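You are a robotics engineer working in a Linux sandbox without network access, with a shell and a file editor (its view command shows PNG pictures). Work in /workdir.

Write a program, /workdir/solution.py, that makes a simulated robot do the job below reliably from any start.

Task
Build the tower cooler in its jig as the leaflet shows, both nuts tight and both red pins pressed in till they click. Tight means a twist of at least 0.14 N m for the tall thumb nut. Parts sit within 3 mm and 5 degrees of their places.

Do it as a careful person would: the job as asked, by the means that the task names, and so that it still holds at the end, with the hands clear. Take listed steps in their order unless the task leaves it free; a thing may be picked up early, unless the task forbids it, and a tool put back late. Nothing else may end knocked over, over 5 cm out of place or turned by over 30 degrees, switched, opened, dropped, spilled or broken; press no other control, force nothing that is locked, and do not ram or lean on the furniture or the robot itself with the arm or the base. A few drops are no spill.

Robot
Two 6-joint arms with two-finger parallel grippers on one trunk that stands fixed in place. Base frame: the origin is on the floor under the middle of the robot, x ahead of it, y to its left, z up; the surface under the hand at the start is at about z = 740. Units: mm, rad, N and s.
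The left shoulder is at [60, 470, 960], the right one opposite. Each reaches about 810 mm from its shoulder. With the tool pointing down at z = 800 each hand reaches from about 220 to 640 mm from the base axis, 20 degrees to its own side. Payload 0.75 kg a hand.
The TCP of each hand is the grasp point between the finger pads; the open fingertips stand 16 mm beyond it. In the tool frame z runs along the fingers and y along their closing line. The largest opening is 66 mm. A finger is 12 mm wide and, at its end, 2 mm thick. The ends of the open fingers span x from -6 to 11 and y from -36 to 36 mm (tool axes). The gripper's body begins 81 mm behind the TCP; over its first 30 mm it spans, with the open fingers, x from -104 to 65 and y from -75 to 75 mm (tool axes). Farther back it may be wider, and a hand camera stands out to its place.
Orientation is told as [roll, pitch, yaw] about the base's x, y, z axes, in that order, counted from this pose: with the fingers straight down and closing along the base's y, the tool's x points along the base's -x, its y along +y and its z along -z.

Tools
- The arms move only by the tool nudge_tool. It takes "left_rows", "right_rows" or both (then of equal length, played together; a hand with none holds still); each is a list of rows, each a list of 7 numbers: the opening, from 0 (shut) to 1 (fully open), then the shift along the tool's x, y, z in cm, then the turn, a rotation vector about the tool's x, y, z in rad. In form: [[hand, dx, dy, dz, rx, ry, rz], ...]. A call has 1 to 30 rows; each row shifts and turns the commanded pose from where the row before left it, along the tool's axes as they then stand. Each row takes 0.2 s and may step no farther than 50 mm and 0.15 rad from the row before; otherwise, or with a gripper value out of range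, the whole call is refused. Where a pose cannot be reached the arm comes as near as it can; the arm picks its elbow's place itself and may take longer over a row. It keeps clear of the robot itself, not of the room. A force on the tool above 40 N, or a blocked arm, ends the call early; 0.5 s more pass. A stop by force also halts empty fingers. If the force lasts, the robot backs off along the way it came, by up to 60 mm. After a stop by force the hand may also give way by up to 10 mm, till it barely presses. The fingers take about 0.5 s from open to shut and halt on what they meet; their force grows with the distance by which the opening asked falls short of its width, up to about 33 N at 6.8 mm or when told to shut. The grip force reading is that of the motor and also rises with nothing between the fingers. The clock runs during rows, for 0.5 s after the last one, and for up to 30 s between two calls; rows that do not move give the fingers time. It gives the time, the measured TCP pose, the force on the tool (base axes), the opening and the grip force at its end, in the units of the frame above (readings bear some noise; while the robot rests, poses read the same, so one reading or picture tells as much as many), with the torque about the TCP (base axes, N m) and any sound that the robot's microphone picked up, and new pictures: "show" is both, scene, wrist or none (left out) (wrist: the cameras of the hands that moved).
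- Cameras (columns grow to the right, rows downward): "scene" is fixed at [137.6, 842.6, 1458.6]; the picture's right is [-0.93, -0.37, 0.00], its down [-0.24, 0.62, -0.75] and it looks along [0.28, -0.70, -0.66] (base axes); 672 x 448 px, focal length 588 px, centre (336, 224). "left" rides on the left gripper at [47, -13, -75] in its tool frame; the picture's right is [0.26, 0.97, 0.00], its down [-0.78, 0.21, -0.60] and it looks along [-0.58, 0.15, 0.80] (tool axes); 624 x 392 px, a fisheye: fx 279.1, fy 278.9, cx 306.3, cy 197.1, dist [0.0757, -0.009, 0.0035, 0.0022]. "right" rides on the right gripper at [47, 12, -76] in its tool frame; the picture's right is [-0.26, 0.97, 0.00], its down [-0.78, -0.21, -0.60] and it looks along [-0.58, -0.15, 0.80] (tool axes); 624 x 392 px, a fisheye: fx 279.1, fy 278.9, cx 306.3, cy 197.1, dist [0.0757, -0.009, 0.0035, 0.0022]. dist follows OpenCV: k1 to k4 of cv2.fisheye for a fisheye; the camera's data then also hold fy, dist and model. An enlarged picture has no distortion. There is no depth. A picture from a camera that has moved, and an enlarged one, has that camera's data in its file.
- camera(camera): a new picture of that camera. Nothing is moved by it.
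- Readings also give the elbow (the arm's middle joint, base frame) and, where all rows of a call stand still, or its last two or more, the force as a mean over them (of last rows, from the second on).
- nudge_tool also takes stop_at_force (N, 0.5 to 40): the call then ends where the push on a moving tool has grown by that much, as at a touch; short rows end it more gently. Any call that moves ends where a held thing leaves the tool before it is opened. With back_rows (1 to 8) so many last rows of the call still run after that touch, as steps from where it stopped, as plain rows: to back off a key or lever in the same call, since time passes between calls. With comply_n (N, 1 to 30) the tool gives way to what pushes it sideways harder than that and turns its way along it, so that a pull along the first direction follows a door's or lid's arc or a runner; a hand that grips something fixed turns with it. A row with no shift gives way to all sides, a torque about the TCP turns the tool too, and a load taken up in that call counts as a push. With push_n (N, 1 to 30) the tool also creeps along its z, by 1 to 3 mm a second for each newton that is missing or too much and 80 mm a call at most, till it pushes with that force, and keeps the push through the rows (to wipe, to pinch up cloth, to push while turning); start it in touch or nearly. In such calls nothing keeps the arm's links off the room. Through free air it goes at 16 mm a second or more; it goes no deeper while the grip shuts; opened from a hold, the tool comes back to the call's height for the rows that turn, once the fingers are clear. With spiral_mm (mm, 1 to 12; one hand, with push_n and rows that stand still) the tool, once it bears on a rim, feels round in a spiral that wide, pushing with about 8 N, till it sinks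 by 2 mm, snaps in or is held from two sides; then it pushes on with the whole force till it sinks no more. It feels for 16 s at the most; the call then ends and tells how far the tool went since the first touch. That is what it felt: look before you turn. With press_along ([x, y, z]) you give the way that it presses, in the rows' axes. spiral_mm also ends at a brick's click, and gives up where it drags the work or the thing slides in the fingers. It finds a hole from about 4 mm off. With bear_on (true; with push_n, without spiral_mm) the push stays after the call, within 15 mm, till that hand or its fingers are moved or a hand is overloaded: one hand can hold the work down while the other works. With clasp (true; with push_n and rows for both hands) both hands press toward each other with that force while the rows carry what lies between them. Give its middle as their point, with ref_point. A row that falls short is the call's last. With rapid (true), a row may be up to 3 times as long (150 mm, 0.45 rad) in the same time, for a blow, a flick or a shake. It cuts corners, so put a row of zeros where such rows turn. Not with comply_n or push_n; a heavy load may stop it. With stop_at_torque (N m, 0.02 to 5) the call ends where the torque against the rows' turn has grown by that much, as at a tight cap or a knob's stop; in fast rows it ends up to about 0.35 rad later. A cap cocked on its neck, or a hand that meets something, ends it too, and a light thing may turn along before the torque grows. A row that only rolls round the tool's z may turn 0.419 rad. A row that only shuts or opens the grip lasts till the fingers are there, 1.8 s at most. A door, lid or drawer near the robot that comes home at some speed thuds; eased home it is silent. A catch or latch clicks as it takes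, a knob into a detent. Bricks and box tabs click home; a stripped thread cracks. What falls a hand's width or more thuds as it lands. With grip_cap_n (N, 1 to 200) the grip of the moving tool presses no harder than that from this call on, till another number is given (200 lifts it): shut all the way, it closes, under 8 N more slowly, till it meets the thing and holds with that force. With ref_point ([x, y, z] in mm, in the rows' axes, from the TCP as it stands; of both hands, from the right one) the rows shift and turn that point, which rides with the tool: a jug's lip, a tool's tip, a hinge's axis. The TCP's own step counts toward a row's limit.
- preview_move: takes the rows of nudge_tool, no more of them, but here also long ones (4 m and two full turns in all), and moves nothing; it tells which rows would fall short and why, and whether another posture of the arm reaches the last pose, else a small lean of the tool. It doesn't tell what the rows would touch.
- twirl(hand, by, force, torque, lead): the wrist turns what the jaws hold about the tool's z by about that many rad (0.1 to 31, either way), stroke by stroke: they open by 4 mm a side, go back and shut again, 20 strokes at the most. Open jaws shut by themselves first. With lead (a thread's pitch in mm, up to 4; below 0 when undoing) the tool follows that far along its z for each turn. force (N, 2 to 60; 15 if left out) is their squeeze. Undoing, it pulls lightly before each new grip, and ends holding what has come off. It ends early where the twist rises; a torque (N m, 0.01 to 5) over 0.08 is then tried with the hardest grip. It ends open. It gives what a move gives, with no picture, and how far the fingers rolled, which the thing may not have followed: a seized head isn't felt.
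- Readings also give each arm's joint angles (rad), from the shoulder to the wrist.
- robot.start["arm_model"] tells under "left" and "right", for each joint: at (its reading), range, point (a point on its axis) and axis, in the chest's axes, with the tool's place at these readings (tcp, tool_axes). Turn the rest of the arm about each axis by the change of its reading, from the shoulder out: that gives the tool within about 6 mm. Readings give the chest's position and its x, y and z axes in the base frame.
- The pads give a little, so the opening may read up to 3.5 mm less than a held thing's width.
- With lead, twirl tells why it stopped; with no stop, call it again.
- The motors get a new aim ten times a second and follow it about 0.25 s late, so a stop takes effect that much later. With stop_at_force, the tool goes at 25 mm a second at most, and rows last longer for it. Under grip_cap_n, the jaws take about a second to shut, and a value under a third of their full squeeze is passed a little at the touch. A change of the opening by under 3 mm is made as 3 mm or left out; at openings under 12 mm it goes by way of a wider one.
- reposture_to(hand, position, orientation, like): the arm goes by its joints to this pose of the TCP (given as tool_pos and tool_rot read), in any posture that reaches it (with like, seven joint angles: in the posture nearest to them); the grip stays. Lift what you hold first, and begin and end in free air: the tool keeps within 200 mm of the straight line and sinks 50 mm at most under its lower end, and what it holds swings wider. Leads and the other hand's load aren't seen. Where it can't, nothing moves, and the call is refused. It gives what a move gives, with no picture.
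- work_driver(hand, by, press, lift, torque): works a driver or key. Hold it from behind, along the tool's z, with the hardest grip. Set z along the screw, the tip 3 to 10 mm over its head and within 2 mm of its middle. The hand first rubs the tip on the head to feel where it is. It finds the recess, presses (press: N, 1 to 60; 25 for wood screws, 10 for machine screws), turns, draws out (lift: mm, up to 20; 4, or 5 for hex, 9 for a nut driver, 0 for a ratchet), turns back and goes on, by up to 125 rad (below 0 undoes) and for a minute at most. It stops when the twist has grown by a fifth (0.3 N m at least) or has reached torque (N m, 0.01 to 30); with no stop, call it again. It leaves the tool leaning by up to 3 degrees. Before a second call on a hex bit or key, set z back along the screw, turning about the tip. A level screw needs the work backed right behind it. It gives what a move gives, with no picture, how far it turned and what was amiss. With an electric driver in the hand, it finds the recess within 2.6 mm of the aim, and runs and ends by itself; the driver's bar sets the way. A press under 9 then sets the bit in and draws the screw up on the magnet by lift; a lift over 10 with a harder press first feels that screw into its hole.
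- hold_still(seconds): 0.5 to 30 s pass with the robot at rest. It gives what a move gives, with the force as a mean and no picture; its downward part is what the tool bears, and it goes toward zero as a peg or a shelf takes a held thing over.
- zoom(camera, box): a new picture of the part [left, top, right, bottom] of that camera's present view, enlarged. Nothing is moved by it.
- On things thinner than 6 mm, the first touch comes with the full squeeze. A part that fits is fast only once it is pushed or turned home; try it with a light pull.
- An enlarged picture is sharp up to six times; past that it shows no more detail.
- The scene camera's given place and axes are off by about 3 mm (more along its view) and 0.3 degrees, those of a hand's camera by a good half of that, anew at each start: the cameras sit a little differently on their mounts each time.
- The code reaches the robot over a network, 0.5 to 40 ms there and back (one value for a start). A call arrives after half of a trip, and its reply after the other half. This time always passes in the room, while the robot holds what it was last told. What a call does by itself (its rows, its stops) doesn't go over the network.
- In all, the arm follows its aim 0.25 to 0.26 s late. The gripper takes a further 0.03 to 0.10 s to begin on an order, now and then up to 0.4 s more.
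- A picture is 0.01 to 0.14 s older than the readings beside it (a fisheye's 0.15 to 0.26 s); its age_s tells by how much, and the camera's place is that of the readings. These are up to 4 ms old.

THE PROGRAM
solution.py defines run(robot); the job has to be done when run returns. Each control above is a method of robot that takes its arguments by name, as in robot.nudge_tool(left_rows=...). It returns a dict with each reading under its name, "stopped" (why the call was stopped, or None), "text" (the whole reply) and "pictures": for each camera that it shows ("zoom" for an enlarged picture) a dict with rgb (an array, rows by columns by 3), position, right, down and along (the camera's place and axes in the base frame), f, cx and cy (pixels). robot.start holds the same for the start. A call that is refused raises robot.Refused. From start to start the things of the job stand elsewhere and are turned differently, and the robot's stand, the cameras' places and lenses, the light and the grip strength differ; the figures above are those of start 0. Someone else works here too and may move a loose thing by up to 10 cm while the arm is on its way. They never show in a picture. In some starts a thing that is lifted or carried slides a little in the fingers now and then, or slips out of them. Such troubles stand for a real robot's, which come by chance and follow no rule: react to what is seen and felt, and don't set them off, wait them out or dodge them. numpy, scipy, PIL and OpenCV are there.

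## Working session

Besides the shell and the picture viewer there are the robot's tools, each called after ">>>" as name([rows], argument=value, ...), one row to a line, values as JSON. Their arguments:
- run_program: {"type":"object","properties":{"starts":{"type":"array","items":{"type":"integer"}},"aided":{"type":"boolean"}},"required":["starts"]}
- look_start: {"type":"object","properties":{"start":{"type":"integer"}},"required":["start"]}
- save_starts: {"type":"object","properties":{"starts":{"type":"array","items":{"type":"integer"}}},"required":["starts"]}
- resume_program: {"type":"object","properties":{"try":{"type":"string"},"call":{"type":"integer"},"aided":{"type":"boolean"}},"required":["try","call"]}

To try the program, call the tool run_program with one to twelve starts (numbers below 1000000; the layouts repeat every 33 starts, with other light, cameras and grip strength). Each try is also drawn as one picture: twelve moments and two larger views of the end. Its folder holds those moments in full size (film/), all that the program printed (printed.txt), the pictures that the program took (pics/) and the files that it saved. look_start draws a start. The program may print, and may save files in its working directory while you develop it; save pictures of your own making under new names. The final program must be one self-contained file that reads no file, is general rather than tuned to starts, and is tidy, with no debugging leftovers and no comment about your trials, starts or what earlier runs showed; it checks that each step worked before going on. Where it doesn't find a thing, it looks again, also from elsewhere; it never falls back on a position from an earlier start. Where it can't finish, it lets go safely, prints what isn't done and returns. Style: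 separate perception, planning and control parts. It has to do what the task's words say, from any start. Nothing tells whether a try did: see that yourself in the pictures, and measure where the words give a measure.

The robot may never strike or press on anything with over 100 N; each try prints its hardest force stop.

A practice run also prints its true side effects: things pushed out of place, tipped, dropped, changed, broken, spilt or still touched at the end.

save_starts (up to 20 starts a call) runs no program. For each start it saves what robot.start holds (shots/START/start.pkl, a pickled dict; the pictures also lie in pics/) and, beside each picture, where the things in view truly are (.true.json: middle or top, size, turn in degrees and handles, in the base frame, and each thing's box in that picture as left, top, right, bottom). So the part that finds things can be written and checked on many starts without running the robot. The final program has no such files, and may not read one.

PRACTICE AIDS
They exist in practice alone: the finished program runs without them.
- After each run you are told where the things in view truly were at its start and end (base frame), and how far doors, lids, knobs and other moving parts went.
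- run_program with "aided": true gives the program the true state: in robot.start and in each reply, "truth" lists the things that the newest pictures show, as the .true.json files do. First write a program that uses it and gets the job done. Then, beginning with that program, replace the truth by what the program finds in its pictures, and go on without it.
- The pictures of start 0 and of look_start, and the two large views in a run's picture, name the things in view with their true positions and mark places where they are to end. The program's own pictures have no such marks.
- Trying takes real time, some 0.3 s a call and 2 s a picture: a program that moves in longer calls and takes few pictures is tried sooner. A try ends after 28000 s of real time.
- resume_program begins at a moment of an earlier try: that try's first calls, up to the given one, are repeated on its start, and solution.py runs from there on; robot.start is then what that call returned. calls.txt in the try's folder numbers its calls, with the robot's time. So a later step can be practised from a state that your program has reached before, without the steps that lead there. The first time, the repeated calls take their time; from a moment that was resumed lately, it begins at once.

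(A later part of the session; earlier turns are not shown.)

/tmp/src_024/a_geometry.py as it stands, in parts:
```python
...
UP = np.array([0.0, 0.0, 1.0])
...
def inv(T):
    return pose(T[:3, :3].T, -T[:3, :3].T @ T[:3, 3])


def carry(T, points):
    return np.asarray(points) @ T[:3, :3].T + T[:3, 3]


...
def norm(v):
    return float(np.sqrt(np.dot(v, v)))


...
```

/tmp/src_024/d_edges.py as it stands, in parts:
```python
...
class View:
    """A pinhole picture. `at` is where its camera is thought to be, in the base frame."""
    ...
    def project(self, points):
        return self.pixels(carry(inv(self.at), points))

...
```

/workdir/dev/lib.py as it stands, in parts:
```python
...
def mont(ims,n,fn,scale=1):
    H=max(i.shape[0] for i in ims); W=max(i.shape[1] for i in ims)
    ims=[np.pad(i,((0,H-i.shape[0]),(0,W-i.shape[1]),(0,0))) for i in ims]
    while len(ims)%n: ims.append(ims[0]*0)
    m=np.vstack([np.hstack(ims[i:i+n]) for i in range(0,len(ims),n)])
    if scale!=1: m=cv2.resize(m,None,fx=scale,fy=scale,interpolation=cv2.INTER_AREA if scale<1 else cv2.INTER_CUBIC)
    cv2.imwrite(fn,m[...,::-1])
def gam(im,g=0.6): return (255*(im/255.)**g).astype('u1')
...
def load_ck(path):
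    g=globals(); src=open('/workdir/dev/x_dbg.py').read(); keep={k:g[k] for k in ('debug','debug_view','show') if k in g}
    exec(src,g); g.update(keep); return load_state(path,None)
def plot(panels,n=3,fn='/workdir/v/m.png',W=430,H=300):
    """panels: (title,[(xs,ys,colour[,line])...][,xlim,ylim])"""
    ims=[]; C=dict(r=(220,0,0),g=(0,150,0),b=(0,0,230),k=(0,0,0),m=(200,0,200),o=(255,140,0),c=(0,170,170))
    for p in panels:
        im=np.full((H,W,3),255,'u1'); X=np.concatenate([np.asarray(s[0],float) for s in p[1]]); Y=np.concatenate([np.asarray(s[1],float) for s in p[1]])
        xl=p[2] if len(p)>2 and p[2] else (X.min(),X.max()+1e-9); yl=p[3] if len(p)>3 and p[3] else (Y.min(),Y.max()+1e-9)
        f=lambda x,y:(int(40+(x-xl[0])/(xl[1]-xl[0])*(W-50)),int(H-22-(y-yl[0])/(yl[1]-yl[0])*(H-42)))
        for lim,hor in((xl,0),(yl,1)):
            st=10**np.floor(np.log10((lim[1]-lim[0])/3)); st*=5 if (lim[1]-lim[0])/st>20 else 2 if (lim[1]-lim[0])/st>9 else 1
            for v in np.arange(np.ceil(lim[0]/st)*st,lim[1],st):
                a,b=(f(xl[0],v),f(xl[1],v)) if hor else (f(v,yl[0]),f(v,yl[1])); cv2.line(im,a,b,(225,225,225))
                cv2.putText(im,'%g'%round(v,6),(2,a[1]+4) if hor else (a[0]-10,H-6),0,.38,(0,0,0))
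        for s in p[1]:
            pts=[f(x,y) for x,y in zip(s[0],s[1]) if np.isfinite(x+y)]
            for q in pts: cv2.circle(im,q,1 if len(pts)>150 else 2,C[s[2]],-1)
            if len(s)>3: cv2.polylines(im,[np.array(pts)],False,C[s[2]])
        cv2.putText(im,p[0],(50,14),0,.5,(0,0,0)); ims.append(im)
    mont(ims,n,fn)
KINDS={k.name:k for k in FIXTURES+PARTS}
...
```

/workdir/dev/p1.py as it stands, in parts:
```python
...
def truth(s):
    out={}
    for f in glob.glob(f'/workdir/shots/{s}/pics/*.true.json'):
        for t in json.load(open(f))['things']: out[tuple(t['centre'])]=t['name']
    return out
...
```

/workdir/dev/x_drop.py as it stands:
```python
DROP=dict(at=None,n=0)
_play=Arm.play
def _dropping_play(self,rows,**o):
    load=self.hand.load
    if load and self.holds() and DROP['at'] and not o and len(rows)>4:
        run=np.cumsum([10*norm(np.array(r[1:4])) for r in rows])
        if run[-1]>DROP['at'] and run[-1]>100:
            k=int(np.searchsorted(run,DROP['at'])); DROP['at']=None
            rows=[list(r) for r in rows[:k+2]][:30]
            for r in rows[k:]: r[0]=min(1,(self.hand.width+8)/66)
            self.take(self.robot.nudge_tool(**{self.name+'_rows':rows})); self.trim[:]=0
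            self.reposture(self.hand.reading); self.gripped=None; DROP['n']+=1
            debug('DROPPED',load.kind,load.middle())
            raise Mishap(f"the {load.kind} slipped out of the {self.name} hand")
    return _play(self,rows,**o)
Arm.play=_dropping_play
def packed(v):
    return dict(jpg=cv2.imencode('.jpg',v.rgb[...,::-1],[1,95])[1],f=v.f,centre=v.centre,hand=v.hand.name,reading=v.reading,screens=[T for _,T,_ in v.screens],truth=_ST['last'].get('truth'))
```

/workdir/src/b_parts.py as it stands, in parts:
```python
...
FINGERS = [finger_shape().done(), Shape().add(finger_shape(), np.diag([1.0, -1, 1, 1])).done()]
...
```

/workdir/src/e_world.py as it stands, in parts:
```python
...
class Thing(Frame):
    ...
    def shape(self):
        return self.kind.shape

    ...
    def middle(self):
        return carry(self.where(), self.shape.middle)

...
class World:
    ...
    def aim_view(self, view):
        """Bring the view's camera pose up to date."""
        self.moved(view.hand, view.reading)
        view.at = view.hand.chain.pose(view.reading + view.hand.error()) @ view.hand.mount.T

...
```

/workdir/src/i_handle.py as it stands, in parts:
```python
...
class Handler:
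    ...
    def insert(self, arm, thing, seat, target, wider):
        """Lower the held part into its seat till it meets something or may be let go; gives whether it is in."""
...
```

>>> run_program(starts=[0,1,2,3,7,8,9,12,13,14,15,19], aided=true)

```text
start 0: the program ran to its end; ended at 326 s after 187 calls; force stops 0; side effects: none; picture: runs/027_start0/film.png
truly, at the start (base frame, mm): grooved base middle [383.0, -172.0, 755.0], turned -176.0 degrees; u-shaped heat pipe middle [493.0, -150.0, 799.0], turned -90.0 degrees; u-shaped heat pipe middle [531.0, -150.0, 799.0], turned -90.0 degrees; u-shaped heat pipe middle [567.0, -150.0, 799.0], turned -90.0 degrees; clamp bridge middle [261.0, -152.0, 758.0], turned -10.0 degrees; copper fin pack middle [566.0, 206.0, 744.0], turned 126.0 degrees; copper fin pack middle [259.0, 125.0, 744.0], turned 76.0 degrees; aluminium fin pack middle [462.0, 443.0, 744.0], turned -86.0 degrees; aluminium fin pack middle [363.0, 168.0, 744.0], turned -95.0 degrees; aluminium fin pack middle [299.0, 341.0, 744.0], turned -177.0 degrees; aluminium fin pack middle [425.0, 283.0, 744.0], turned 57.0 degrees; aluminium fin pack middle [712.0, 322.0, 744.0], turned 103.0 degrees; top cover middle [553.0, 376.0, 748.0], turned -88.0 degrees; clip-on fan middle [383.0, -408.0, 781.0], turned -33.0 degrees; clip-on fan middle [571.0, -43.0, 781.0], turned 170.0 degrees; tall thumb nut middle [406.0, -51.0, 751.0], turned -26.0 degrees
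truly, at the end (base frame, mm): grooved base middle [416.0, -121.0, 755.0], turned 153.0 degrees; u-shaped heat pipe middle [590.0, -7.0, 751.0], turned -36.0 degrees; u-shaped heat pipe middle [531.0, -150.0, 799.0], turned -90.0 degrees; u-shaped heat pipe middle [567.0, -150.0, 799.0], turned -90.0 degrees; clamp bridge middle [407.0, -24.0, 758.0], turned -117.0 degrees; copper fin pack middle [544.0, 151.0, 744.0], turned 118.0 degrees; copper fin pack middle [259.0, 125.0, 744.0], turned 76.0 degrees; aluminium fin pack middle [462.0, 443.0, 744.0], turned -86.0 degrees; aluminium fin pack middle [333.0, 237.0, 744.0], turned -98.0 degrees; aluminium fin pack middle [419.0, 218.0, 750.0], turned 141.0 degrees; aluminium fin pack middle [425.0, 283.0, 744.0], turned 57.0 degrees; aluminium fin pack middle [712.0, 322.0, 744.0], turned 103.0 degrees; top cover middle [539.0, 233.0, 753.0], turned -91.0 degrees; clip-on fan middle [493.0, -398.0, 750.0], turned -113.0 degrees; clip-on fan middle [590.0, -1.0, 760.0], turned 174.0 degrees; tall thumb nut middle [400.0, -53.0, 751.0], turned -102.0 degrees
7 drops

start 1: the program ran to its end; ended at 269 s after 168 calls; force stops 0; side effects: none; picture: runs/027_start1/film.png
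truly, at the start (base frame, mm): grooved base middle [289.0, -195.0, 755.0], turned -3.0 degrees; u-shaped heat pipe middle [493.0, -300.0, 799.0], turned -90.0 degrees; u-shaped heat pipe middle [531.0, -300.0, 799.0], turned -90.0 degrees; u-shaped heat pipe middle [567.0, -300.0, 799.0], turned -90.0 degrees; clamp bridge middle [315.0, -365.0, 758.0], turned 145.0 degrees; copper fin pack middle [438.0, 250.0, 744.0], turned -63.0 degrees; copper fin pack middle [349.0, 41.0, 744.0], turned 127.0 degrees; aluminium fin pack middle [321.0, 248.0, 744.0], turned 11.0 degrees; aluminium fin pack middle [650.0, 197.0, 744.0], turned 143.0 degrees; aluminium fin pack middle [583.0, 29.0, 744.0], turned 38.0 degrees; aluminium fin pack middle [480.0, 78.0, 744.0], turned 78.0 degrees; aluminium fin pack middle [617.0, -100.0, 744.0], turned 99.0 degrees; top cover middle [593.0, 351.0, 748.0], turned -63.0 degrees; clip-on fan middle [466.0, -579.0, 781.0], turned 67.0 degrees; clip-on fan middle [695.0, -503.0, 781.0], turned -107.0 degrees; tall thumb nut middle [403.0, -221.0, 751.0], turned -96.0 degrees
truly, at the end (base frame, mm): grooved base middle [344.0, -151.0, 755.0], turned -17.0 degrees; u-shaped heat pipe middle [493.0, -300.0, 799.0], turned -90.0 degrees; u-shaped heat pipe middle [460.0, -144.0, 753.0], turned 180.0 degrees; u-shaped heat pipe middle [567.0, -300.0, 799.0], turned -90.0 degrees; clamp bridge middle [355.0, -336.0, 758.0], turned 133.0 degrees; copper fin pack middle [438.0, 250.0, 744.0], turned -63.0 degrees; copper fin pack middle [408.0, -4.0, 749.0], turned -56.0 degrees; aluminium fin pack middle [360.0, 187.0, 744.0], turned -46.0 degrees; aluminium fin pack middle [650.0, 197.0, 744.0], turned 143.0 degrees; aluminium fin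 pack middle [583.0, 29.0, 744.0], turned 38.0 degrees; aluminium fin pack middle [480.0, 78.0, 744.0], turned 78.0 degrees; aluminium fin pack middle [617.0, -100.0, 744.0], turned 99.0 degrees; top cover middle [593.0, 351.0, 748.0], turned -63.0 degrees; clip-on fan middle [466.0, -580.0, 781.0], turned 66.0 degrees; clip-on fan middle [695.0, -503.0, 781.0], turned -107.0 degrees; tall thumb nut middle [362.0, -286.0, 751.0], turned -56.0 degrees
7 drops

start 2: the program ran to its end; ended at 350 s after 212 calls; force stops 0; side effects: none; picture: runs/027_start2/film.png
truly, at the start (base frame, mm): grooved base middle [338.0, -171.0, 755.0], turned -3.0 degrees; u-shaped heat pipe middle [493.0, -250.0, 799.0], turned -90.0 degrees; u-shaped heat pipe middle [531.0, -250.0, 799.0], turned -90.0 degrees; u-shaped heat pipe middle [567.0, -250.0, 799.0], turned -90.0 degrees; clamp bridge middle [390.0, -284.0, 758.0], turned -89.0 degrees; copper fin pack middle [485.0, 380.0, 744.0], turned 174.0 degrees; copper fin pack middle [299.0, 70.0, 744.0], turned -83.0 degrees; aluminium fin pack middle [336.0, 239.0, 744.0], turned 143.0 degrees; aluminium fin pack middle [301.0, -30.0, 744.0], turned -173.0 degrees; aluminium fin pack middle [482.0, 263.0, 744.0], turned 35.0 degrees; aluminium fin pack middle [378.0, 123.0, 744.0], turned 99.0 degrees; aluminium fin pack middle [610.0, -46.0, 744.0], turned -104.0 degrees; top cover middle [599.0, 92.0, 748.0], turned -35.0 degrees; clip-on fan middle [430.0, -360.0, 781.0], turned -5.0 degrees; clip-on fan middle [752.0, -409.0, 781.0], turned 141.0 degrees; tall thumb nut middle [317.0, -433.0, 751.0], turned -31.0 degrees
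truly, at the end (base frame, mm): grooved base middle [309.0, -150.0, 755.0], turned -113.0 degrees; u-shaped heat pipe middle [495.0, -250.0, 798.0], turned -90.0 degrees; u-shaped heat pipe middle [531.0, -250.0, 799.0], turned -90.0 degrees; u-shaped heat pipe middle [447.0, -84.0, 750.0], turned -97.0 degrees; clamp bridge middle [455.0, -146.0, 758.0], turned -91.0 degrees; copper fin pack middle [485.0, 380.0, 744.0], turned 174.0 degrees; copper fin pack middle [299.0, 70.0, 744.0], turned -83.0 degrees; aluminium fin pack middle [411.0, 140.0, 750.0], turned 100.0 degrees; aluminium fin pack middle [367.0, -27.0, 756.0], turned 147.0 degrees; aluminium fin pack middle [482.0, 263.0, 744.0], turned 35.0 degrees; aluminium fin pack middle [378.0, 123.0, 744.0], turned 99.0 degrees; aluminium fin pack middle [610.0, -46.0, 744.0], turned -104.0 degrees; top cover middle [548.0, 29.0, 752.0], turned -53.0 degrees; clip-on fan middle [379.0, -274.0, 756.0], turned -136.0 degrees; clip-on fan middle [752.0, -409.0, 781.0], turned 141.0 degrees; tall thumb nut middle [317.0, -433.0, 751.0], turned -31.0 degrees
7 drops

start 3: the program ran to its end; ended at 377 s after 219 calls; force stops 0; side effects: none; picture: runs/027_start3/film.png
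truly, at the start (base frame, mm): grooved base middle [270.0, -287.0, 755.0], turned -168.0 degrees; u-shaped heat pipe middle [443.0, -100.0, 799.0], turned -90.0 degrees; u-shaped heat pipe middle [481.0, -100.0, 799.0], turned -90.0 degrees; u-shaped heat pipe middle [517.0, -100.0, 799.0], turned -90.0 degrees; clamp bridge middle [285.0, -149.0, 758.0], turned -76.0 degrees; copper fin pack middle [440.0, 494.0, 744.0], turned -79.0 degrees; copper fin pack middle [245.0, 302.0, 744.0], turned -105.0 degrees; aluminium fin pack middle [304.0, 423.0, 744.0], turned -85.0 degrees; aluminium fin pack middle [412.0, 344.0, 744.0], turned -125.0 degrees; aluminium fin pack middle [531.0, 493.0, 744.0], turned -62.0 degrees; aluminium fin pack middle [483.0, 235.0, 744.0], turned -1.0 degrees; aluminium fin pack middle [263.0, 177.0, 744.0], turned 118.0 degrees; top cover middle [650.0, 309.0, 748.0], turned -166.0 degrees; clip-on fan middle [570.0, -186.0, 781.0], turned -29.0 degrees; clip-on fan middle [251.0, 36.0, 781.0], turned -76.0 degrees; tall thumb nut middle [312.0, 40.0, 751.0], turned -119.0 degrees
truly, at the end (base frame, mm): grooved base middle [289.0, -248.0, 755.0], turned 176.0 degrees; u-shaped heat pipe middle [443.0, -100.0, 799.0], turned -90.0 degrees; u-shaped heat pipe middle [481.0, -100.0, 799.0], turned -90.0 degrees; u-shaped heat pipe middle [570.0, -26.0, 743.0], turned -141.0 degrees; clamp bridge middle [323.0, -119.0, 758.0], turned -73.0 degrees; copper fin pack middle [479.0, 246.0, 750.0], turned -86.0 degrees; copper fin pack middle [245.0, 302.0, 744.0], turned -105.0 degrees; aluminium fin pack middle [304.0, 423.0, 744.0], turned -85.0 degrees; aluminium fin pack middle [412.0, 344.0, 744.0], turned -125.0 degrees; aluminium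 fin pack middle [518.0, 272.0, 753.0], turned -77.0 degrees; aluminium fin pack middle [466.0, 198.0, 744.0], turned -11.0 degrees; aluminium fin pack middle [263.0, 177.0, 744.0], turned 118.0 degrees; top cover middle [575.0, 204.0, 748.0], turned -85.0 degrees; clip-on fan middle [570.0, -186.0, 781.0], turned -29.0 degrees; clip-on fan middle [348.0, 231.0, 781.0], turned 158.0 degrees; tall thumb nut middle [309.0, -51.0, 751.0], turned -113.0 degrees
7 drops

start 7: the program ran to its end; ended at 357 s after 216 calls; force stops 0; side effects: none; picture: runs/027_start7/film.png
truly, at the start (base frame, mm): grooved base middle [341.0, -130.0, 755.0], turned -88.0 degrees; u-shaped heat pipe middle [443.0, -200.0, 799.0], turned -90.0 degrees; u-shaped heat pipe middle [481.0, -200.0, 799.0], turned -90.0 degrees; u-shaped heat pipe middle [517.0, -200.0, 799.0], turned -90.0 degrees; clamp bridge middle [304.0, -193.0, 758.0], turned -83.0 degrees; copper fin pack middle [514.0, 349.0, 744.0], turned -83.0 degrees; copper fin pack middle [388.0, 117.0, 744.0], turned 20.0 degrees; aluminium fin pack middle [242.0, 165.0, 744.0], turned -56.0 degrees; aluminium fin pack middle [234.0, 30.0, 744.0], turned -61.0 degrees; aluminium fin pack middle [343.0, 407.0, 744.0], turned -18.0 degrees; aluminium fin pack middle [413.0, 231.0, 744.0], turned 37.0 degrees; aluminium fin pack middle [275.0, 289.0, 744.0], turned -152.0 degrees; top cover middle [535.0, 195.0, 748.0], turned 103.0 degrees; clip-on fan middle [363.0, -493.0, 781.0], turned 65.0 degrees; clip-on fan middle [673.0, -373.0, 781.0], turned -29.0 degrees; tall thumb nut middle [427.0, -332.0, 751.0], turned 121.0 degrees
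truly, at the end (base frame, mm): grooved base middle [303.0, -128.0, 755.0], turned 67.0 degrees; u-shaped heat pipe middle [443.0, -200.0, 799.0], turned -90.0 degrees; u-shaped heat pipe middle [481.0, -200.0, 799.0], turned -90.0 degrees; u-shaped heat pipe middle [399.0, -33.0, 751.0], turned -94.0 degrees; clamp bridge middle [320.0, -175.0, 755.0], turned -104.0 degrees; copper fin pack middle [514.0, 349.0, 744.0], turned -83.0 degrees; copper fin pack middle [419.0, 111.0, 744.0], turned 1.0 degrees; aluminium fin pack middle [242.0, 165.0, 744.0], turned -56.0 degrees; aluminium fin pack middle [234.0, 30.0, 744.0], turned -61.0 degrees; aluminium fin pack middle [444.0, 305.0, 744.0], turned -36.0 degrees; aluminium fin pack middle [426.0, 105.0, 753.0], turned -34.0 degrees; aluminium fin pack middle [275.0, 289.0, 744.0], turned -152.0 degrees; top cover middle [311.0, 210.0, 748.0], turned -45.0 degrees; clip-on fan middle [297.0, -394.0, 752.0], turned -12.0 degrees; clip-on fan middle [673.0, -373.0, 781.0], turned -29.0 degrees; tall thumb nut middle [429.0, -328.0, 750.0], turned 47.0 degrees
7 drops

start 8: the program ran to its end; ended at 319 s after 199 calls; force stops 0; side effects: none; picture: runs/027_start8/film.png
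truly, at the start (base frame, mm): grooved base middle [428.0, -306.0, 755.0], turned 55.0 degrees; u-shaped heat pipe middle [543.0, -350.0, 799.0], turned -90.0 degrees; u-shaped heat pipe middle [581.0, -350.0, 799.0], turned -90.0 degrees; u-shaped heat pipe middle [617.0, -350.0, 799.0], turned -90.0 degrees; clamp bridge middle [322.0, -191.0, 758.0], turned -180.0 degrees; copper fin pack middle [677.0, -117.0, 744.0], turned -87.0 degrees; copper fin pack middle [356.0, -52.0, 744.0], turned -73.0 degrees; aluminium fin pack middle [318.0, 155.0, 744.0], turned 96.0 degrees; aluminium fin pack middle [457.0, 278.0, 744.0], turned 32.0 degrees; aluminium fin pack middle [410.0, 147.0, 744.0], turned -75.0 degrees; aluminium fin pack middle [509.0, 143.0, 744.0], turned 82.0 degrees; aluminium fin pack middle [543.0, 11.0, 744.0], turned 91.0 degrees; top cover middle [625.0, 110.0, 748.0], turned 101.0 degrees; clip-on fan middle [385.0, -416.0, 781.0], turned 3.0 degrees; clip-on fan middle [396.0, -598.0, 781.0], turned 47.0 degrees; tall thumb nut middle [475.0, -29.0, 751.0], turned -126.0 degrees
truly, at the end (base frame, mm): grooved base middle [455.0, -273.0, 755.0], turned 21.0 degrees; u-shaped heat pipe middle [543.0, -350.0, 799.0], turned -90.0 degrees; u-shaped heat pipe middle [538.0, -161.0, 770.0], turned 179.0 degrees; u-shaped heat pipe middle [617.0, -350.0, 799.0], turned -90.0 degrees; clamp bridge middle [379.0, -171.0, 758.0], turned -158.0 degrees; copper fin pack middle [677.0, -117.0, 744.0], turned -87.0 degrees; copper fin pack middle [479.0, -132.0, 786.0], turned -117.0 degrees; aluminium fin pack middle [465.0, -36.0, 755.0], turned 77.0 degrees; aluminium fin pack middle [457.0, 278.0, 744.0], turned 32.0 degrees; aluminium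 fin pack middle [410.0, 147.0, 744.0], turned -75.0 degrees; aluminium fin pack middle [550.0, 177.0, 744.0], turned 82.0 degrees; aluminium fin pack middle [543.0, 11.0, 744.0], turned 91.0 degrees; top cover middle [625.0, 110.0, 748.0], turned 101.0 degrees; clip-on fan middle [385.0, -416.0, 781.0], turned 3.0 degrees; clip-on fan middle [403.0, -595.0, 781.0], turned 48.0 degrees; tall thumb nut middle [488.0, -44.0, 750.0], turned -42.0 degrees
7 drops

start 9: the program ran to its end; ended at 348 s after 214 calls; force stops 0; side effects: none; picture: runs/027_start9/film.png
truly, at the start (base frame, mm): grooved base middle [297.0, -179.0, 755.0], turned -60.0 degrees; u-shaped heat pipe middle [443.0, -250.0, 799.0], turned -90.0 degrees; u-shaped heat pipe middle [481.0, -250.0, 799.0], turned -90.0 degrees; u-shaped heat pipe middle [517.0, -250.0, 799.0], turned -90.0 degrees; clamp bridge middle [404.0, -391.0, 758.0], turned 52.0 degrees; copper fin pack middle [587.0, 220.0, 744.0], turned 112.0 degrees; copper fin pack middle [335.0, 85.0, 744.0], turned 133.0 degrees; aluminium fin pack middle [234.0, 323.0, 744.0], turned -7.0 degrees; aluminium fin pack middle [233.0, 237.0, 744.0], turned 179.0 degrees; aluminium fin pack middle [456.0, 375.0, 744.0], turned -98.0 degrees; aluminium fin pack middle [379.0, 210.0, 744.0], turned -69.0 degrees; aluminium fin pack middle [521.0, 59.0, 744.0], turned -16.0 degrees; top cover middle [482.0, 193.0, 748.0], turned 78.0 degrees; clip-on fan middle [663.0, -456.0, 781.0], turned -141.0 degrees; clip-on fan middle [580.0, -442.0, 781.0], turned -107.0 degrees; tall thumb nut middle [232.0, -8.0, 751.0], turned 87.0 degrees
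truly, at the end (base frame, mm): grooved base middle [423.0, -391.0, 755.0], turned 5.0 degrees; u-shaped heat pipe middle [495.0, -42.0, 748.0], turned 2.0 degrees; u-shaped heat pipe middle [481.0, -250.0, 798.0], turned -90.0 degrees; u-shaped heat pipe middle [517.0, -250.0, 799.0], turned -90.0 degrees; clamp bridge middle [352.0, -251.0, 758.0], turned -7.0 degrees; copper fin pack middle [587.0, 220.0, 744.0], turned 112.0 degrees; copper fin pack middle [335.0, 85.0, 744.0], turned 133.0 degrees; aluminium fin pack middle [234.0, 323.0, 744.0], turned -7.0 degrees; aluminium fin pack middle [233.0, 237.0, 744.0], turned 179.0 degrees; aluminium fin pack middle [456.0, 375.0, 744.0], turned -98.0 degrees; aluminium fin pack middle [396.0, 147.0, 744.0], turned -76.0 degrees; aluminium fin pack middle [521.0, 59.0, 744.0], turned -16.0 degrees; top cover middle [529.0, 139.0, 748.0], turned -46.0 degrees; clip-on fan middle [732.0, -492.0, 750.0], turned -112.0 degrees; clip-on fan middle [546.0, -538.0, 770.0], turned 101.0 degrees; tall thumb nut middle [232.0, -8.0, 751.0], turned 87.0 degrees
7 drops

start 12: the program ran to its end; ended at 399 s after 267 calls; force stops 0; side effects: none; picture: runs/027_start12/film.png
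truly, at the start (base frame, mm): grooved base middle [337.0, -151.0, 755.0], turned 117.0 degrees; u-shaped heat pipe middle [443.0, -200.0, 799.0], turned -90.0 degrees; u-shaped heat pipe middle [481.0, -200.0, 799.0], turned -90.0 degrees; u-shaped heat pipe middle [517.0, -200.0, 799.0], turned -90.0 degrees; clamp bridge middle [293.0, -235.0, 758.0], turned -88.0 degrees; copper fin pack middle [615.0, 425.0, 744.0], turned 78.0 degrees; copper fin pack middle [238.0, 226.0, 744.0], turned 112.0 degrees; aluminium fin pack middle [279.0, 441.0, 744.0], turned 79.0 degrees; aluminium fin pack middle [250.0, 56.0, 744.0], turned -149.0 degrees; aluminium fin pack middle [396.0, 280.0, 744.0], turned 15.0 degrees; aluminium fin pack middle [375.0, 179.0, 744.0], turned 12.0 degrees; aluminium fin pack middle [430.0, 417.0, 744.0], turned 127.0 degrees; top cover middle [687.0, 275.0, 748.0], turned 105.0 degrees; clip-on fan middle [335.0, -527.0, 781.0], turned 110.0 degrees; clip-on fan middle [252.0, -322.0, 781.0], turned 45.0 degrees; tall thumb nut middle [324.0, -369.0, 751.0], turned 107.0 degrees
truly, at the end (base frame, mm): grooved base middle [253.0, -8.0, 755.0], turned -157.0 degrees; u-shaped heat pipe middle [444.0, -200.0, 799.0], turned -90.0 degrees; u-shaped heat pipe middle [481.0, -200.0, 799.0], turned -90.0 degrees; u-shaped heat pipe middle [517.0, -200.0, 799.0], turned -90.0 degrees; clamp bridge middle [401.0, -82.0, 758.0], turned -98.0 degrees; copper fin pack middle [612.0, 382.0, 744.0], turned 77.0 degrees; copper fin pack middle [238.0, 226.0, 744.0], turned 112.0 degrees; aluminium fin pack middle [279.0, 441.0, 744.0], turned 79.0 degrees; aluminium fin pack middle [316.0, 269.0, 744.0], turned 158.0 degrees; aluminium fin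 pack middle [423.0, 230.0, 752.0], turned -10.0 degrees; aluminium fin pack middle [375.0, 179.0, 744.0], turned 12.0 degrees; aluminium fin pack middle [484.0, 193.0, 750.0], turned 99.0 degrees; top cover middle [687.0, 275.0, 748.0], turned 105.0 degrees; clip-on fan middle [338.0, -527.0, 781.0], turned 111.0 degrees; clip-on fan middle [252.0, -322.0, 781.0], turned 45.0 degrees; tall thumb nut middle [315.0, -187.0, 750.0], turned 45.0 degrees
7 drops

start 13: the program ran to its end; ended at 355 s after 210 calls; force stops 0; side effects: none; picture: runs/027_start13/film.png
truly, at the start (base frame, mm): grooved base middle [325.0, -121.0, 755.0], turned 33.0 degrees; u-shaped heat pipe middle [493.0, -200.0, 799.0], turned -90.0 degrees; u-shaped heat pipe middle [531.0, -200.0, 799.0], turned -90.0 degrees; u-shaped heat pipe middle [567.0, -200.0, 799.0], turned -90.0 degrees; clamp bridge middle [693.0, -408.0, 758.0], turned 103.0 degrees; copper fin pack middle [464.0, 341.0, 744.0], turned -85.0 degrees; copper fin pack middle [278.0, 66.0, 744.0], turned 75.0 degrees; aluminium fin pack middle [282.0, 354.0, 744.0], turned 126.0 degrees; aluminium fin pack middle [377.0, 157.0, 744.0], turned -111.0 degrees; aluminium fin pack middle [379.0, 357.0, 744.0], turned -92.0 degrees; aluminium fin pack middle [576.0, -77.0, 744.0], turned -115.0 degrees; aluminium fin pack middle [499.0, 144.0, 744.0], turned -95.0 degrees; top cover middle [609.0, 278.0, 748.0], turned 15.0 degrees; clip-on fan middle [332.0, -331.0, 781.0], turned -119.0 degrees; clip-on fan middle [445.0, -219.0, 781.0], turned -73.0 degrees; tall thumb nut middle [241.0, -304.0, 751.0], turned 19.0 degrees
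truly, at the end (base frame, mm): grooved base middle [353.0, -97.0, 755.0], turned 9.0 degrees; u-shaped heat pipe middle [493.0, -200.0, 799.0], turned -90.0 degrees; u-shaped heat pipe middle [423.0, -32.0, 770.0], turned -78.0 degrees; u-shaped heat pipe middle [567.0, -200.0, 799.0], turned -90.0 degrees; clamp bridge middle [693.0, -408.0, 758.0], turned 103.0 degrees; copper fin pack middle [489.0, 237.0, 744.0], turned -85.0 degrees; copper fin pack middle [278.0, 66.0, 744.0], turned 75.0 degrees; aluminium fin pack middle [270.0, 406.0, 744.0], turned 126.0 degrees; aluminium fin pack middle [377.0, 157.0, 744.0], turned -111.0 degrees; aluminium fin pack middle [379.0, 357.0, 744.0], turned -92.0 degrees; aluminium fin pack middle [576.0, -77.0, 744.0], turned -115.0 degrees; aluminium fin pack middle [500.0, 140.0, 744.0], turned -91.0 degrees; top cover middle [582.0, 162.0, 748.0], turned 105.0 degrees; clip-on fan middle [399.0, -245.0, 781.0], turned -111.0 degrees; clip-on fan middle [444.0, -218.0, 781.0], turned -73.0 degrees; tall thumb nut middle [241.0, -304.0, 751.0], turned 19.0 degrees
7 drops

start 14: the program ran to its end; ended at 309 s after 188 calls; force stops 0; side effects: none; picture: runs/027_start14/film.png
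truly, at the start (base frame, mm): grooved base middle [380.0, -436.0, 755.0], turned 78.0 degrees; u-shaped heat pipe middle [493.0, -300.0, 799.0], turned -90.0 degrees; u-shaped heat pipe middle [531.0, -300.0, 799.0], turned -90.0 degrees; u-shaped heat pipe middle [567.0, -300.0, 799.0], turned -90.0 degrees; clamp bridge middle [400.0, -326.0, 758.0], turned -110.0 degrees; copper fin pack middle [430.0, 169.0, 744.0], turned -123.0 degrees; copper fin pack middle [284.0, 58.0, 744.0], turned -68.0 degrees; aluminium fin pack middle [321.0, 349.0, 744.0], turned -28.0 degrees; aluminium fin pack middle [589.0, -84.0, 744.0], turned -92.0 degrees; aluminium fin pack middle [403.0, 55.0, 744.0], turned 1.0 degrees; aluminium fin pack middle [332.0, -73.0, 744.0], turned -113.0 degrees; aluminium fin pack middle [531.0, 330.0, 744.0], turned 78.0 degrees; top cover middle [560.0, 103.0, 748.0], turned -72.0 degrees; clip-on fan middle [647.0, -465.0, 781.0], turned 113.0 degrees; clip-on fan middle [623.0, -292.0, 781.0], turned -11.0 degrees; tall thumb nut middle [415.0, -181.0, 751.0], turned 132.0 degrees
truly, at the end (base frame, mm): grooved base middle [378.0, -436.0, 755.0], turned 78.0 degrees; u-shaped heat pipe middle [493.0, -300.0, 799.0], turned -90.0 degrees; u-shaped heat pipe middle [531.0, -300.0, 799.0], turned -90.0 degrees; u-shaped heat pipe middle [567.0, -300.0, 799.0], turned -90.0 degrees; clamp bridge middle [442.0, -261.0, 758.0], turned -161.0 degrees; copper fin pack middle [430.0, 169.0, 744.0], turned -123.0 degrees; copper fin pack middle [284.0, 58.0, 744.0], turned -68.0 degrees; aluminium fin pack middle [321.0, 349.0, 744.0], turned -28.0 degrees; aluminium fin pack middle [589.0, -84.0, 744.0], turned -92.0 degrees; aluminium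 fin pack middle [283.0, -368.0, 744.0], turned -157.0 degrees; aluminium fin pack middle [378.0, -37.0, 750.0], turned -156.0 degrees; aluminium fin pack middle [531.0, 330.0, 744.0], turned 78.0 degrees; top cover middle [545.0, 42.0, 748.0], turned -76.0 degrees; clip-on fan middle [552.0, -401.0, 754.0], turned 107.0 degrees; clip-on fan middle [627.0, -295.0, 781.0], turned -11.0 degrees; tall thumb nut middle [416.0, -175.0, 751.0], turned -17.0 degrees
7 drops

start 15: the program ran to its end; ended at 334 s after 203 calls; force stops 0; side effects: none; picture: runs/027_start15/film.png
truly, at the start (base frame, mm): grooved base middle [379.0, -293.0, 755.0], turned -73.0 degrees; u-shaped heat pipe middle [493.0, -250.0, 799.0], turned -90.0 degrees; u-shaped heat pipe middle [531.0, -250.0, 799.0], turned -90.0 degrees; u-shaped heat pipe middle [567.0, -250.0, 799.0], turned -90.0 degrees; clamp bridge middle [258.0, -411.0, 758.0], turned 162.0 degrees; copper fin pack middle [352.0, 85.0, 744.0], turned -19.0 degrees; copper fin pack middle [344.0, 203.0, 744.0], turned -82.0 degrees; aluminium fin pack middle [280.0, 340.0, 744.0], turned 92.0 degrees; aluminium fin pack middle [600.0, -46.0, 744.0], turned 20.0 degrees; aluminium fin pack middle [513.0, 290.0, 744.0], turned -150.0 degrees; aluminium fin pack middle [589.0, 72.0, 744.0], turned 177.0 degrees; aluminium fin pack middle [472.0, 137.0, 744.0], turned -73.0 degrees; top cover middle [482.0, 420.0, 748.0], turned 153.0 degrees; clip-on fan middle [387.0, -506.0, 781.0], turned -163.0 degrees; clip-on fan middle [298.0, -127.0, 781.0], turned -106.0 degrees; tall thumb nut middle [489.0, -398.0, 751.0], turned 41.0 degrees
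truly, at the end (base frame, mm): grooved base middle [378.0, -299.0, 755.0], turned -71.0 degrees; u-shaped heat pipe middle [496.0, -250.0, 798.0], turned -90.0 degrees; u-shaped heat pipe middle [531.0, -250.0, 799.0], turned -90.0 degrees; u-shaped heat pipe middle [568.0, -250.0, 798.0], turned -90.0 degrees; clamp bridge middle [258.0, -411.0, 758.0], turned 162.0 degrees; copper fin pack middle [352.0, 84.0, 744.0], turned -19.0 degrees; copper fin pack middle [374.0, 134.0, 750.0], turned -85.0 degrees; aluminium fin pack middle [343.0, 260.0, 744.0], turned 91.0 degrees; aluminium fin pack middle [600.0, -46.0, 744.0], turned 20.0 degrees; aluminium fin pack middle [513.0, 290.0, 744.0], turned -150.0 degrees; aluminium fin pack middle [589.0, 72.0, 744.0], turned 177.0 degrees; aluminium fin pack middle [478.0, 111.0, 744.0], turned -74.0 degrees; top cover middle [489.0, 335.0, 754.0], turned 137.0 degrees; clip-on fan middle [435.0, -345.0, 756.0], turned 94.0 degrees; clip-on fan middle [384.0, -155.0, 781.0], turned -112.0 degrees; tall thumb nut middle [489.0, -398.0, 751.0], turned 41.0 degrees
7 drops

start 19: the program ran to its end; ended at 275 s after 170 calls; force stops 0; side effects: none; picture: runs/027_start19/film.png
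truly, at the start (base frame, mm): grooved base middle [310.0, -160.0, 755.0], turned 67.0 degrees; u-shaped heat pipe middle [443.0, -200.0, 799.0], turned -90.0 degrees; u-shaped heat pipe middle [481.0, -200.0, 799.0], turned -90.0 degrees; u-shaped heat pipe middle [517.0, -200.0, 799.0], turned -90.0 degrees; clamp bridge middle [296.0, -304.0, 758.0], turned -5.0 degrees; copper fin pack middle [390.0, 440.0, 744.0], turned 165.0 degrees; copper fin pack middle [253.0, 208.0, 744.0], turned 2.0 degrees; aluminium fin pack middle [553.0, 299.0, 744.0], turned -165.0 degrees; aluminium fin pack middle [549.0, 54.0, 744.0], turned 98.0 degrees; aluminium fin pack middle [396.0, 295.0, 744.0], turned 99.0 degrees; aluminium fin pack middle [263.0, 63.0, 744.0], turned 117.0 degrees; aluminium fin pack middle [506.0, 151.0, 744.0], turned 2.0 degrees; top cover middle [261.0, 423.0, 748.0], turned 29.0 degrees; clip-on fan middle [369.0, -511.0, 781.0], turned 133.0 degrees; clip-on fan middle [431.0, -405.0, 781.0], turned -155.0 degrees; tall thumb nut middle [238.0, -379.0, 751.0], turned -167.0 degrees
truly, at the end (base frame, mm): grooved base middle [325.0, -138.0, 755.0], turned 53.0 degrees; u-shaped heat pipe middle [443.0, -200.0, 799.0], turned -90.0 degrees; u-shaped heat pipe middle [481.0, -200.0, 799.0], turned -90.0 degrees; u-shaped heat pipe middle [517.0, -200.0, 799.0], turned -90.0 degrees; clamp bridge middle [366.0, -253.0, 755.0], turned -29.0 degrees; copper fin pack middle [437.0, 382.0, 744.0], turned 152.0 degrees; copper fin pack middle [253.0, 208.0, 744.0], turned 2.0 degrees; aluminium fin pack middle [553.0, 299.0, 744.0], turned -165.0 degrees; aluminium fin pack middle [549.0, 54.0, 744.0], turned 98.0 degrees; aluminium fin pack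 middle [406.0, 90.0, 749.0], turned 89.0 degrees; aluminium fin pack middle [263.0, 63.0, 744.0], turned 117.0 degrees; aluminium fin pack middle [506.0, 151.0, 744.0], turned 2.0 degrees; top cover middle [335.0, 377.0, 748.0], turned 10.0 degrees; clip-on fan middle [369.0, -511.0, 781.0], turned 133.0 degrees; clip-on fan middle [434.0, -404.0, 781.0], turned -153.0 degrees; tall thumb nut middle [238.0, -379.0, 751.0], turned -167.0 degrees
7 drops
```

```bash
cd /workdir; df -h . | tail -1; ls runs/027_start0; du -sh runs; grep -h "DROPPED\|FOUND\|TROUBLE\|Error" runs/027_start0/log.txt runs/027_start8/log.txt | sed 's/array//g; s/  */ /g' | cut -c1-170
```

```text
/dev/vda        252G  8.4G   73G  11% /
calls.txt
drop_01.pkl
drop_02.pkl
drop_03.pkl
drop_04.pkl
drop_05.pkl
drop_06.pkl
drop_07.pkl
film
film.png
log.txt
ov
pics
printed.txt
raw
solution.py
6.7G	runs
[47 93] TROUBLE Misplaced('the aluminium pack is not where it was')
[62 110] DROPPED aluminium pack [445.99 158.92 829.65]
[69 124] FOUND [(aluminium pack, ([420.5 , 213.26, 744.21]), ([ 0., -0., 1.]))]
[80 137] DROPPED copper pack [495.58 75.03 865.44]
[88 153] FOUND [(copper pack, ([546.69, 143.89, 744.2 ]), ([-0., -0., 1.]))]
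[100 170] DROPPED heat pipe [498.61 -7.82 873.05]
[107 182] FOUND [(heat pipe, ([596.33, -13.72, 742.85]), ([-1., 0., -0.]))]
[118 198] DROPPED bridge [444.6 24.68 827.78]
[126 219] FOUND [(bridge, ([407.52, -29.42, 757.87]), ([-0., -0., 1.])), (fan, ([594.23, -9.22, 756.66]), ([-1., 0., 0.]))]
[138 239] DROPPED fan [ 450.88 -333.82 850.53]
[145 254] FOUND [(fan, ([ 485.98, -406.45, 749.81]), ([ 0.96, -0. , 0.29]))]
[157 272] DROPPED base [425.94 -95.95 819.15]
[164 288] FOUND [(base, ([ 415.72, -127.45, 754.96]), ([-0., 0., 1.]))]
[180 313] DROPPED cover [510.4 157.78 847.31]
[187 326] FOUND [(cover, ([545.19, 223.34, 748.06]), ([ 0., -0., 1.]))]
[49 85] DROPPED heat pipe [ 550.04 -195.58 859.84]
[56 97] FOUND []
[67 113] TROUBLE Mishap('not dropped')
[88 135] DROPPED bridge [ 411.16 -158.75 836.38]
[95 149] FOUND [(bridge, ([ 384.03, -173.08, 757.87]), ([0., 0., 1.]))]
[106 163] DROPPED fan [ 463.9 -552.47 937.63]
[113 176] FOUND [(fan, ([ 402.36, -598.34, 780.62]), ([-0., -0., 1.]))]
[116 183] TROUBLE Misplaced('the aluminium pack is not where it was')
[132 206] DROPPED copper pack [ 514.39 -152.81 898.11]
[140 222] FOUND []
[153 241] DROPPED aluminium pack [ 506.86 -101.61 879.28]
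[161 256] FOUND [(aluminium pack, ([470.29, -38.94, 744.23]), ([-0., -0., 1.]))]
[172 270] DROPPED base [ 475.73 -253.72 832.77]
[179 284] FOUND [(base, ([ 459.83, -275.66, 754.94]), ([-0., -0., 1.]))]
[191 302] DROPPED red pin [ 494.16 -454.24 938.06]
[199 319] FOUND [(red pin, ([ 488.64, -451.08, 747.05]), ([-1., -0., 0.]))]
```

```bash
cd /workdir; cat >> dev/lib.py <<'E'
def load_drop(path):
    job=load_ck(path); views=[]
    for d in job.views:
        c=d['centre']+.5
        v=View(dict(rgb=cv2.imdecode(d['jpg'],1)[...,::-1].copy(),f=d['f'],cx=c[0],cy=c[1]),None)
        v.screens=[(s,T,2.0) for s,T in zip(FINGERS,d['screens'])]; v.reading=d['reading']; v.truth=d['truth']
        v.hand=[h for h in job.world.hands if h.name==d['hand']][0]; job.world.aim_view(v); views.append(v)
    return job,views,KINDS[job.lost[0]],job.lost[1]
def drops(): return sorted(glob.glob('/workdir/runs/027_start*/drop_*.pkl'),key=lambda p:(int(p.split('start')[1].split('/')[0]),p))
def tag_of(p): return p.split('start')[1].replace('/drop_0','.').replace('.pkl','')
E
cat > dev/d1.py <<'E'
import sys; sys.path.insert(0,'/workdir/dev')
from lib import *
ps=drops(); print(len(ps))
job,views,kind,place=load_drop(ps[0]); print(kind,place,len(views)); print(views[0].truth[:2] if views[0].truth else None)
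E
python3 dev/d1.py
```

```text
84
aluminium pack [445.99 158.92 829.65] 3
[{'name': 'grooved base', 'centre': [383.0, -172.0, 755.0], 'size': [40.0, 132.0, 31.0], 'yaw': -176.0, 'tilt': 0, 'foot_top_z': [740.0, 771.0]}, {'name': 'u-shaped heat pipe', 'centre': [493.0, -150.0, 799.0], 'size': [72.0, 6.0, 109.0], 'yaw': -90.0, 'tilt': 1, 'foot_top_z': [744.0, 853.0]}]
```

```bash
cd /workdir; cat >> dev/lib.py <<'E'
TNAME={'grooved base':'base','u-shaped heat pipe':'heat pipe','clamp bridge':'bridge','copper fin pack':'copper pack','aluminium fin pack':'aluminium pack','top cover':'cover','clip-on fan':'fan','tall thumb nut':'thumb nut'}
def truth_of(job,views,kind):
    """truth entries (gauge-corrected) of the kind that no known thing explains"""
    seen={}
    for v in views:
        for t in v.truth or []: seen[(t['name'],tuple(t['centre']))]=t
    T=list(seen.values()); ds=[]
    for t in T:
        same=[x for x in job.world.things if x.kind.name==TNAME.get(t['name'],t['name'])]
        t['near']=min([x.middle()-t['centre'] for x in same],key=norm,default=np.ones(3)*999)
        if norm(t['near'])<18: ds.append(t['near'])
    off=np.median(ds,axis=0) if ds else np.zeros(3)
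    for t in T: t['p']=np.array(t['centre'])+off; t['kind']=TNAME.get(t['name'],t['name']); t['miss']=norm(t['near']-off)
    return T
E
cat > dev/d1.py <<'E'
import sys; sys.path.insert(0,'/workdir/dev')
from lib import *
ims=[]; names=set()
for p in drops():
    job,views,kind,place=load_drop(p); T=truth_of(job,views,kind); names|={t['name'] for t in T}
    c=[t for t in T if t['kind']==kind.name and t['miss']>8]; c.sort(key=lambda t:norm(t['p']-place))
    moved=[(t['kind'][:6],round(t['miss'])) for t in T if t['miss']>5 and (not c or t is not c[0]) and norm((t['p']-place)[:2])<160 and t['kind'] in KINDS]
    pt=c[0]['p'] if c else place*(1,1,0)+745*UP
    print(tag_of(p),kind.name[:6],'h',round(place[2]-740),(round(norm((pt-place)[:2])),round(pt[2]-740),c[0]['tilt']) if c else None,moved or '',end=' | ')
    v=max(views,key=lambda v:-np.abs(v.project(pt)-312).max()); uv=v.project(pt); r=int(max(kind.shape.radius*1.35,50)*v.f/carry(inv(v.at),pt)[2])
    im=cv2.getRectSubPix(gam(v.rgb,.7),(2*r,2*r),tuple(map(float,np.clip(uv,0,623)))); im=cv2.resize(im,(160,160),interpolation=cv2.INTER_AREA)
    cv2.putText(im,tag_of(p)+' '+kind.name[:4],(2,12),0,.42,(255,255,0),1); ims.append(im)
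mont(ims,12,'/workdir/v/m.png'); print(names)
E
python3 dev/d1.py
```

```text
0.1 alumin h 90 (60, 10, 12)  | 0.2 copper h 125 (87, 4, 0) [('alumin', 6)] | 0.3 heat p h 133 (93, 11, 90) [('fan', 49)] | 0.4 bridge h 88 (64, 18, 0) [('heat p', 9), ('fan', 49)] | 0.5 fan h 111 (83, 10, 73)  | 0.6 base h 79 (32, 15, 0) [('heat p', 7), ('heat p', 6)] | 0.7 cover h 107 (75, 13, 7) [('alumin', 6)] | 1.1 thumb  h 84 (179, 10, 78)  | 1.2 copper h 160 (108, 9, 175)  | 1.3 heat p h 121 (36, 13, 78)  | 1.4 alumin h 75 (33, 4, 0)  | 1.5 base h 74 (38, 15, 0) [('heat p', 27), ('copper', 5), ('thumb ', 127)] | 1.6 bridge h 77 (92, 18, 0) [('heat p', 27)] | 1.7 fan h 193 (81, 41, 0)  | 2.1 bridge h 159 (72, 18, 0)  | 2.2 heat p h 178 (47, 10, 92)  | 2.3 cover h 116 (60, 12, 10) [('heat p', 180)] | 2.4 fan h 192 (149, 16, 90) [('heat p', 180)] | 2.5 alumin h 97 (29, 16, 15) [('heat p', 180)] | 2.6 alumin h 132 (66, 10, 14) [('alumin', 12)] | 2.7 red pi h 155 None [('thumb ', 7)] | 3.1 base h 98 (46, 15, 0)  | 3.2 alumin h 107 (56, 4, 0)  | 3.3 cover h 88 (8, 8, 0)  | 3.4 bridge h 75 (83, 18, 0)  | 3.5 copper h 115 (43, 10, 7)  | 3.6 alumin h 118 (84, 13, 10) [('copper', 6)] | 3.7 heat p h 127 (137, 3, 90)  | 7.1 alumin h 82 (92, 10, 12)  | 7.2 copper h 128 (75, 4, 0)  | 7.3 bridge h 76 (108, 15, 90)  | 7.4 alumin h 121 (55, 13, 0)  | 7.5 heat p h 125 (41, 11, 92) [('alumin', 192)] | 7.6 fan h 206 (155, 12, 74)  | 7.7 red pi h 198 None  | 8.1 heat p h 120 (43, 30, 90)  | 8.2 bridge h 96 (32, 18, 0) [('heat p', 195)] | 8.3 fan h 198 (72, 41, 0)  | 8.4 copper h 158 (36, 46, 53) [('heat p', 191)] | 8.5 alumin h 139 (73, 15, 26) [('heat p', 192), ('copper', 206), ('thumb ', 19)] | 8.6 base h 93 (28, 15, 0) [('heat p', 191), ('copper', 205)] | 8.7 red pi h 198 None [('heat p', 5)] | 9.1 bridge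 h 173 (130, 21, 104)  | 9.2 fan h 186 (137, 30, 90)  | 9.3 alumin h 108 (81, 4, 0)  | 9.4 base h 177 (53, 15, 0) [('bridge', 31)] | 9.5 fan h 192 (140, 10, 73)  | 9.6 heat p h 131 (74, 8, 92)  | 9.7 red pi h 135 None [('heat p', 5)] | 12.1 alumin h 60 (48, 9, 12)  | 12.2 alumin h 110 (67, 10, 10) [('alumin', 8)] | 12.3 fan h 161 (44, 41, 0) [('thumb ', 7)] | 12.4 red pi h 85 None  | 12.5 bridge h 82 (78, 26, 7)  | 12.6 copper h 56 (85, 4, 0) [('alumin', 6)] | 12.7 thumb  h 35 (66, 10, 79) [('bridge', 23)] | 13.1 red pi h 171 None  | 13.2 base h 93 (33, 15, 0)  | 13.3 heat p h 127 (62, 30, 116)  | 13.4 cover h 80 (13, 8, 0)  | 13.5 copper h 92 (77, 4, 0)  | 13.6 fan h 139 (22, 41, 0)  | 13.7 fan h 152 (82, 41, 0) [('heat p', 184)] | 14.1 fan h 201 (18, 41, 0)  | 14.2 fan h 185 (69, 14, 75)  | 14.3 cover h 110 (88, 8, 0)  | 14.4 alumin h 101 (45, 10, 14)  | 14.5 base h 167 (17, 15, 0)  | 14.6 red pi h 195 None  | 14.7 bridge h 183 (13, 18, 0)  | 15.1 copper h 118 (38, 10, 6)  | 15.2 alumin h 69 (85, 4, 0) [('copper', 6)] | 15.3 fan h 185 (56, 24, 98) [('thumb ', 220)] | 15.4 alumin h 95 (94, 4, 0) [('copper', 6)] | 15.5 cover h 74 (81, 14, 7) [('copper', 6)] | 15.6 base h 173 (37, 15, 0) [('fan', 17), ('thumb ', 221)] | 15.7 heat p h 191 (75, 58, 2)  | 19.1 copper h 63 (97, 4, 0) [('alumin', 11), ('alumin', 11), ('alumin', 7)] | 19.2 base h 95 (31, 15, 0) [('heat p', 6)] | 19.3 alumin h 138 (55, 9, 6) [('alumin', 5)] | 19.4 fan h 197 (34, 41, 0) [('fan', 11)] | 19.5 cover h 54 (80, 8, 0) [('copper', 9), ('alumin', 9)] | 19.6 red pi h 163 None [('heat p', 5), ('bridge', 7), ('fan', 8)] | 19.7 bridge h 78 (71, 15, 90) [('base', 5), ('heat p', 6), ('heat p', 7), ('heat p', 6)] | {'clip-on fan', 'copper fin pack', 'tall thumb nut', 'clamp bridge', 'grooved base', 'top cover',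 'u-shaped heat pipe', 'aluminium fin pack'}
```

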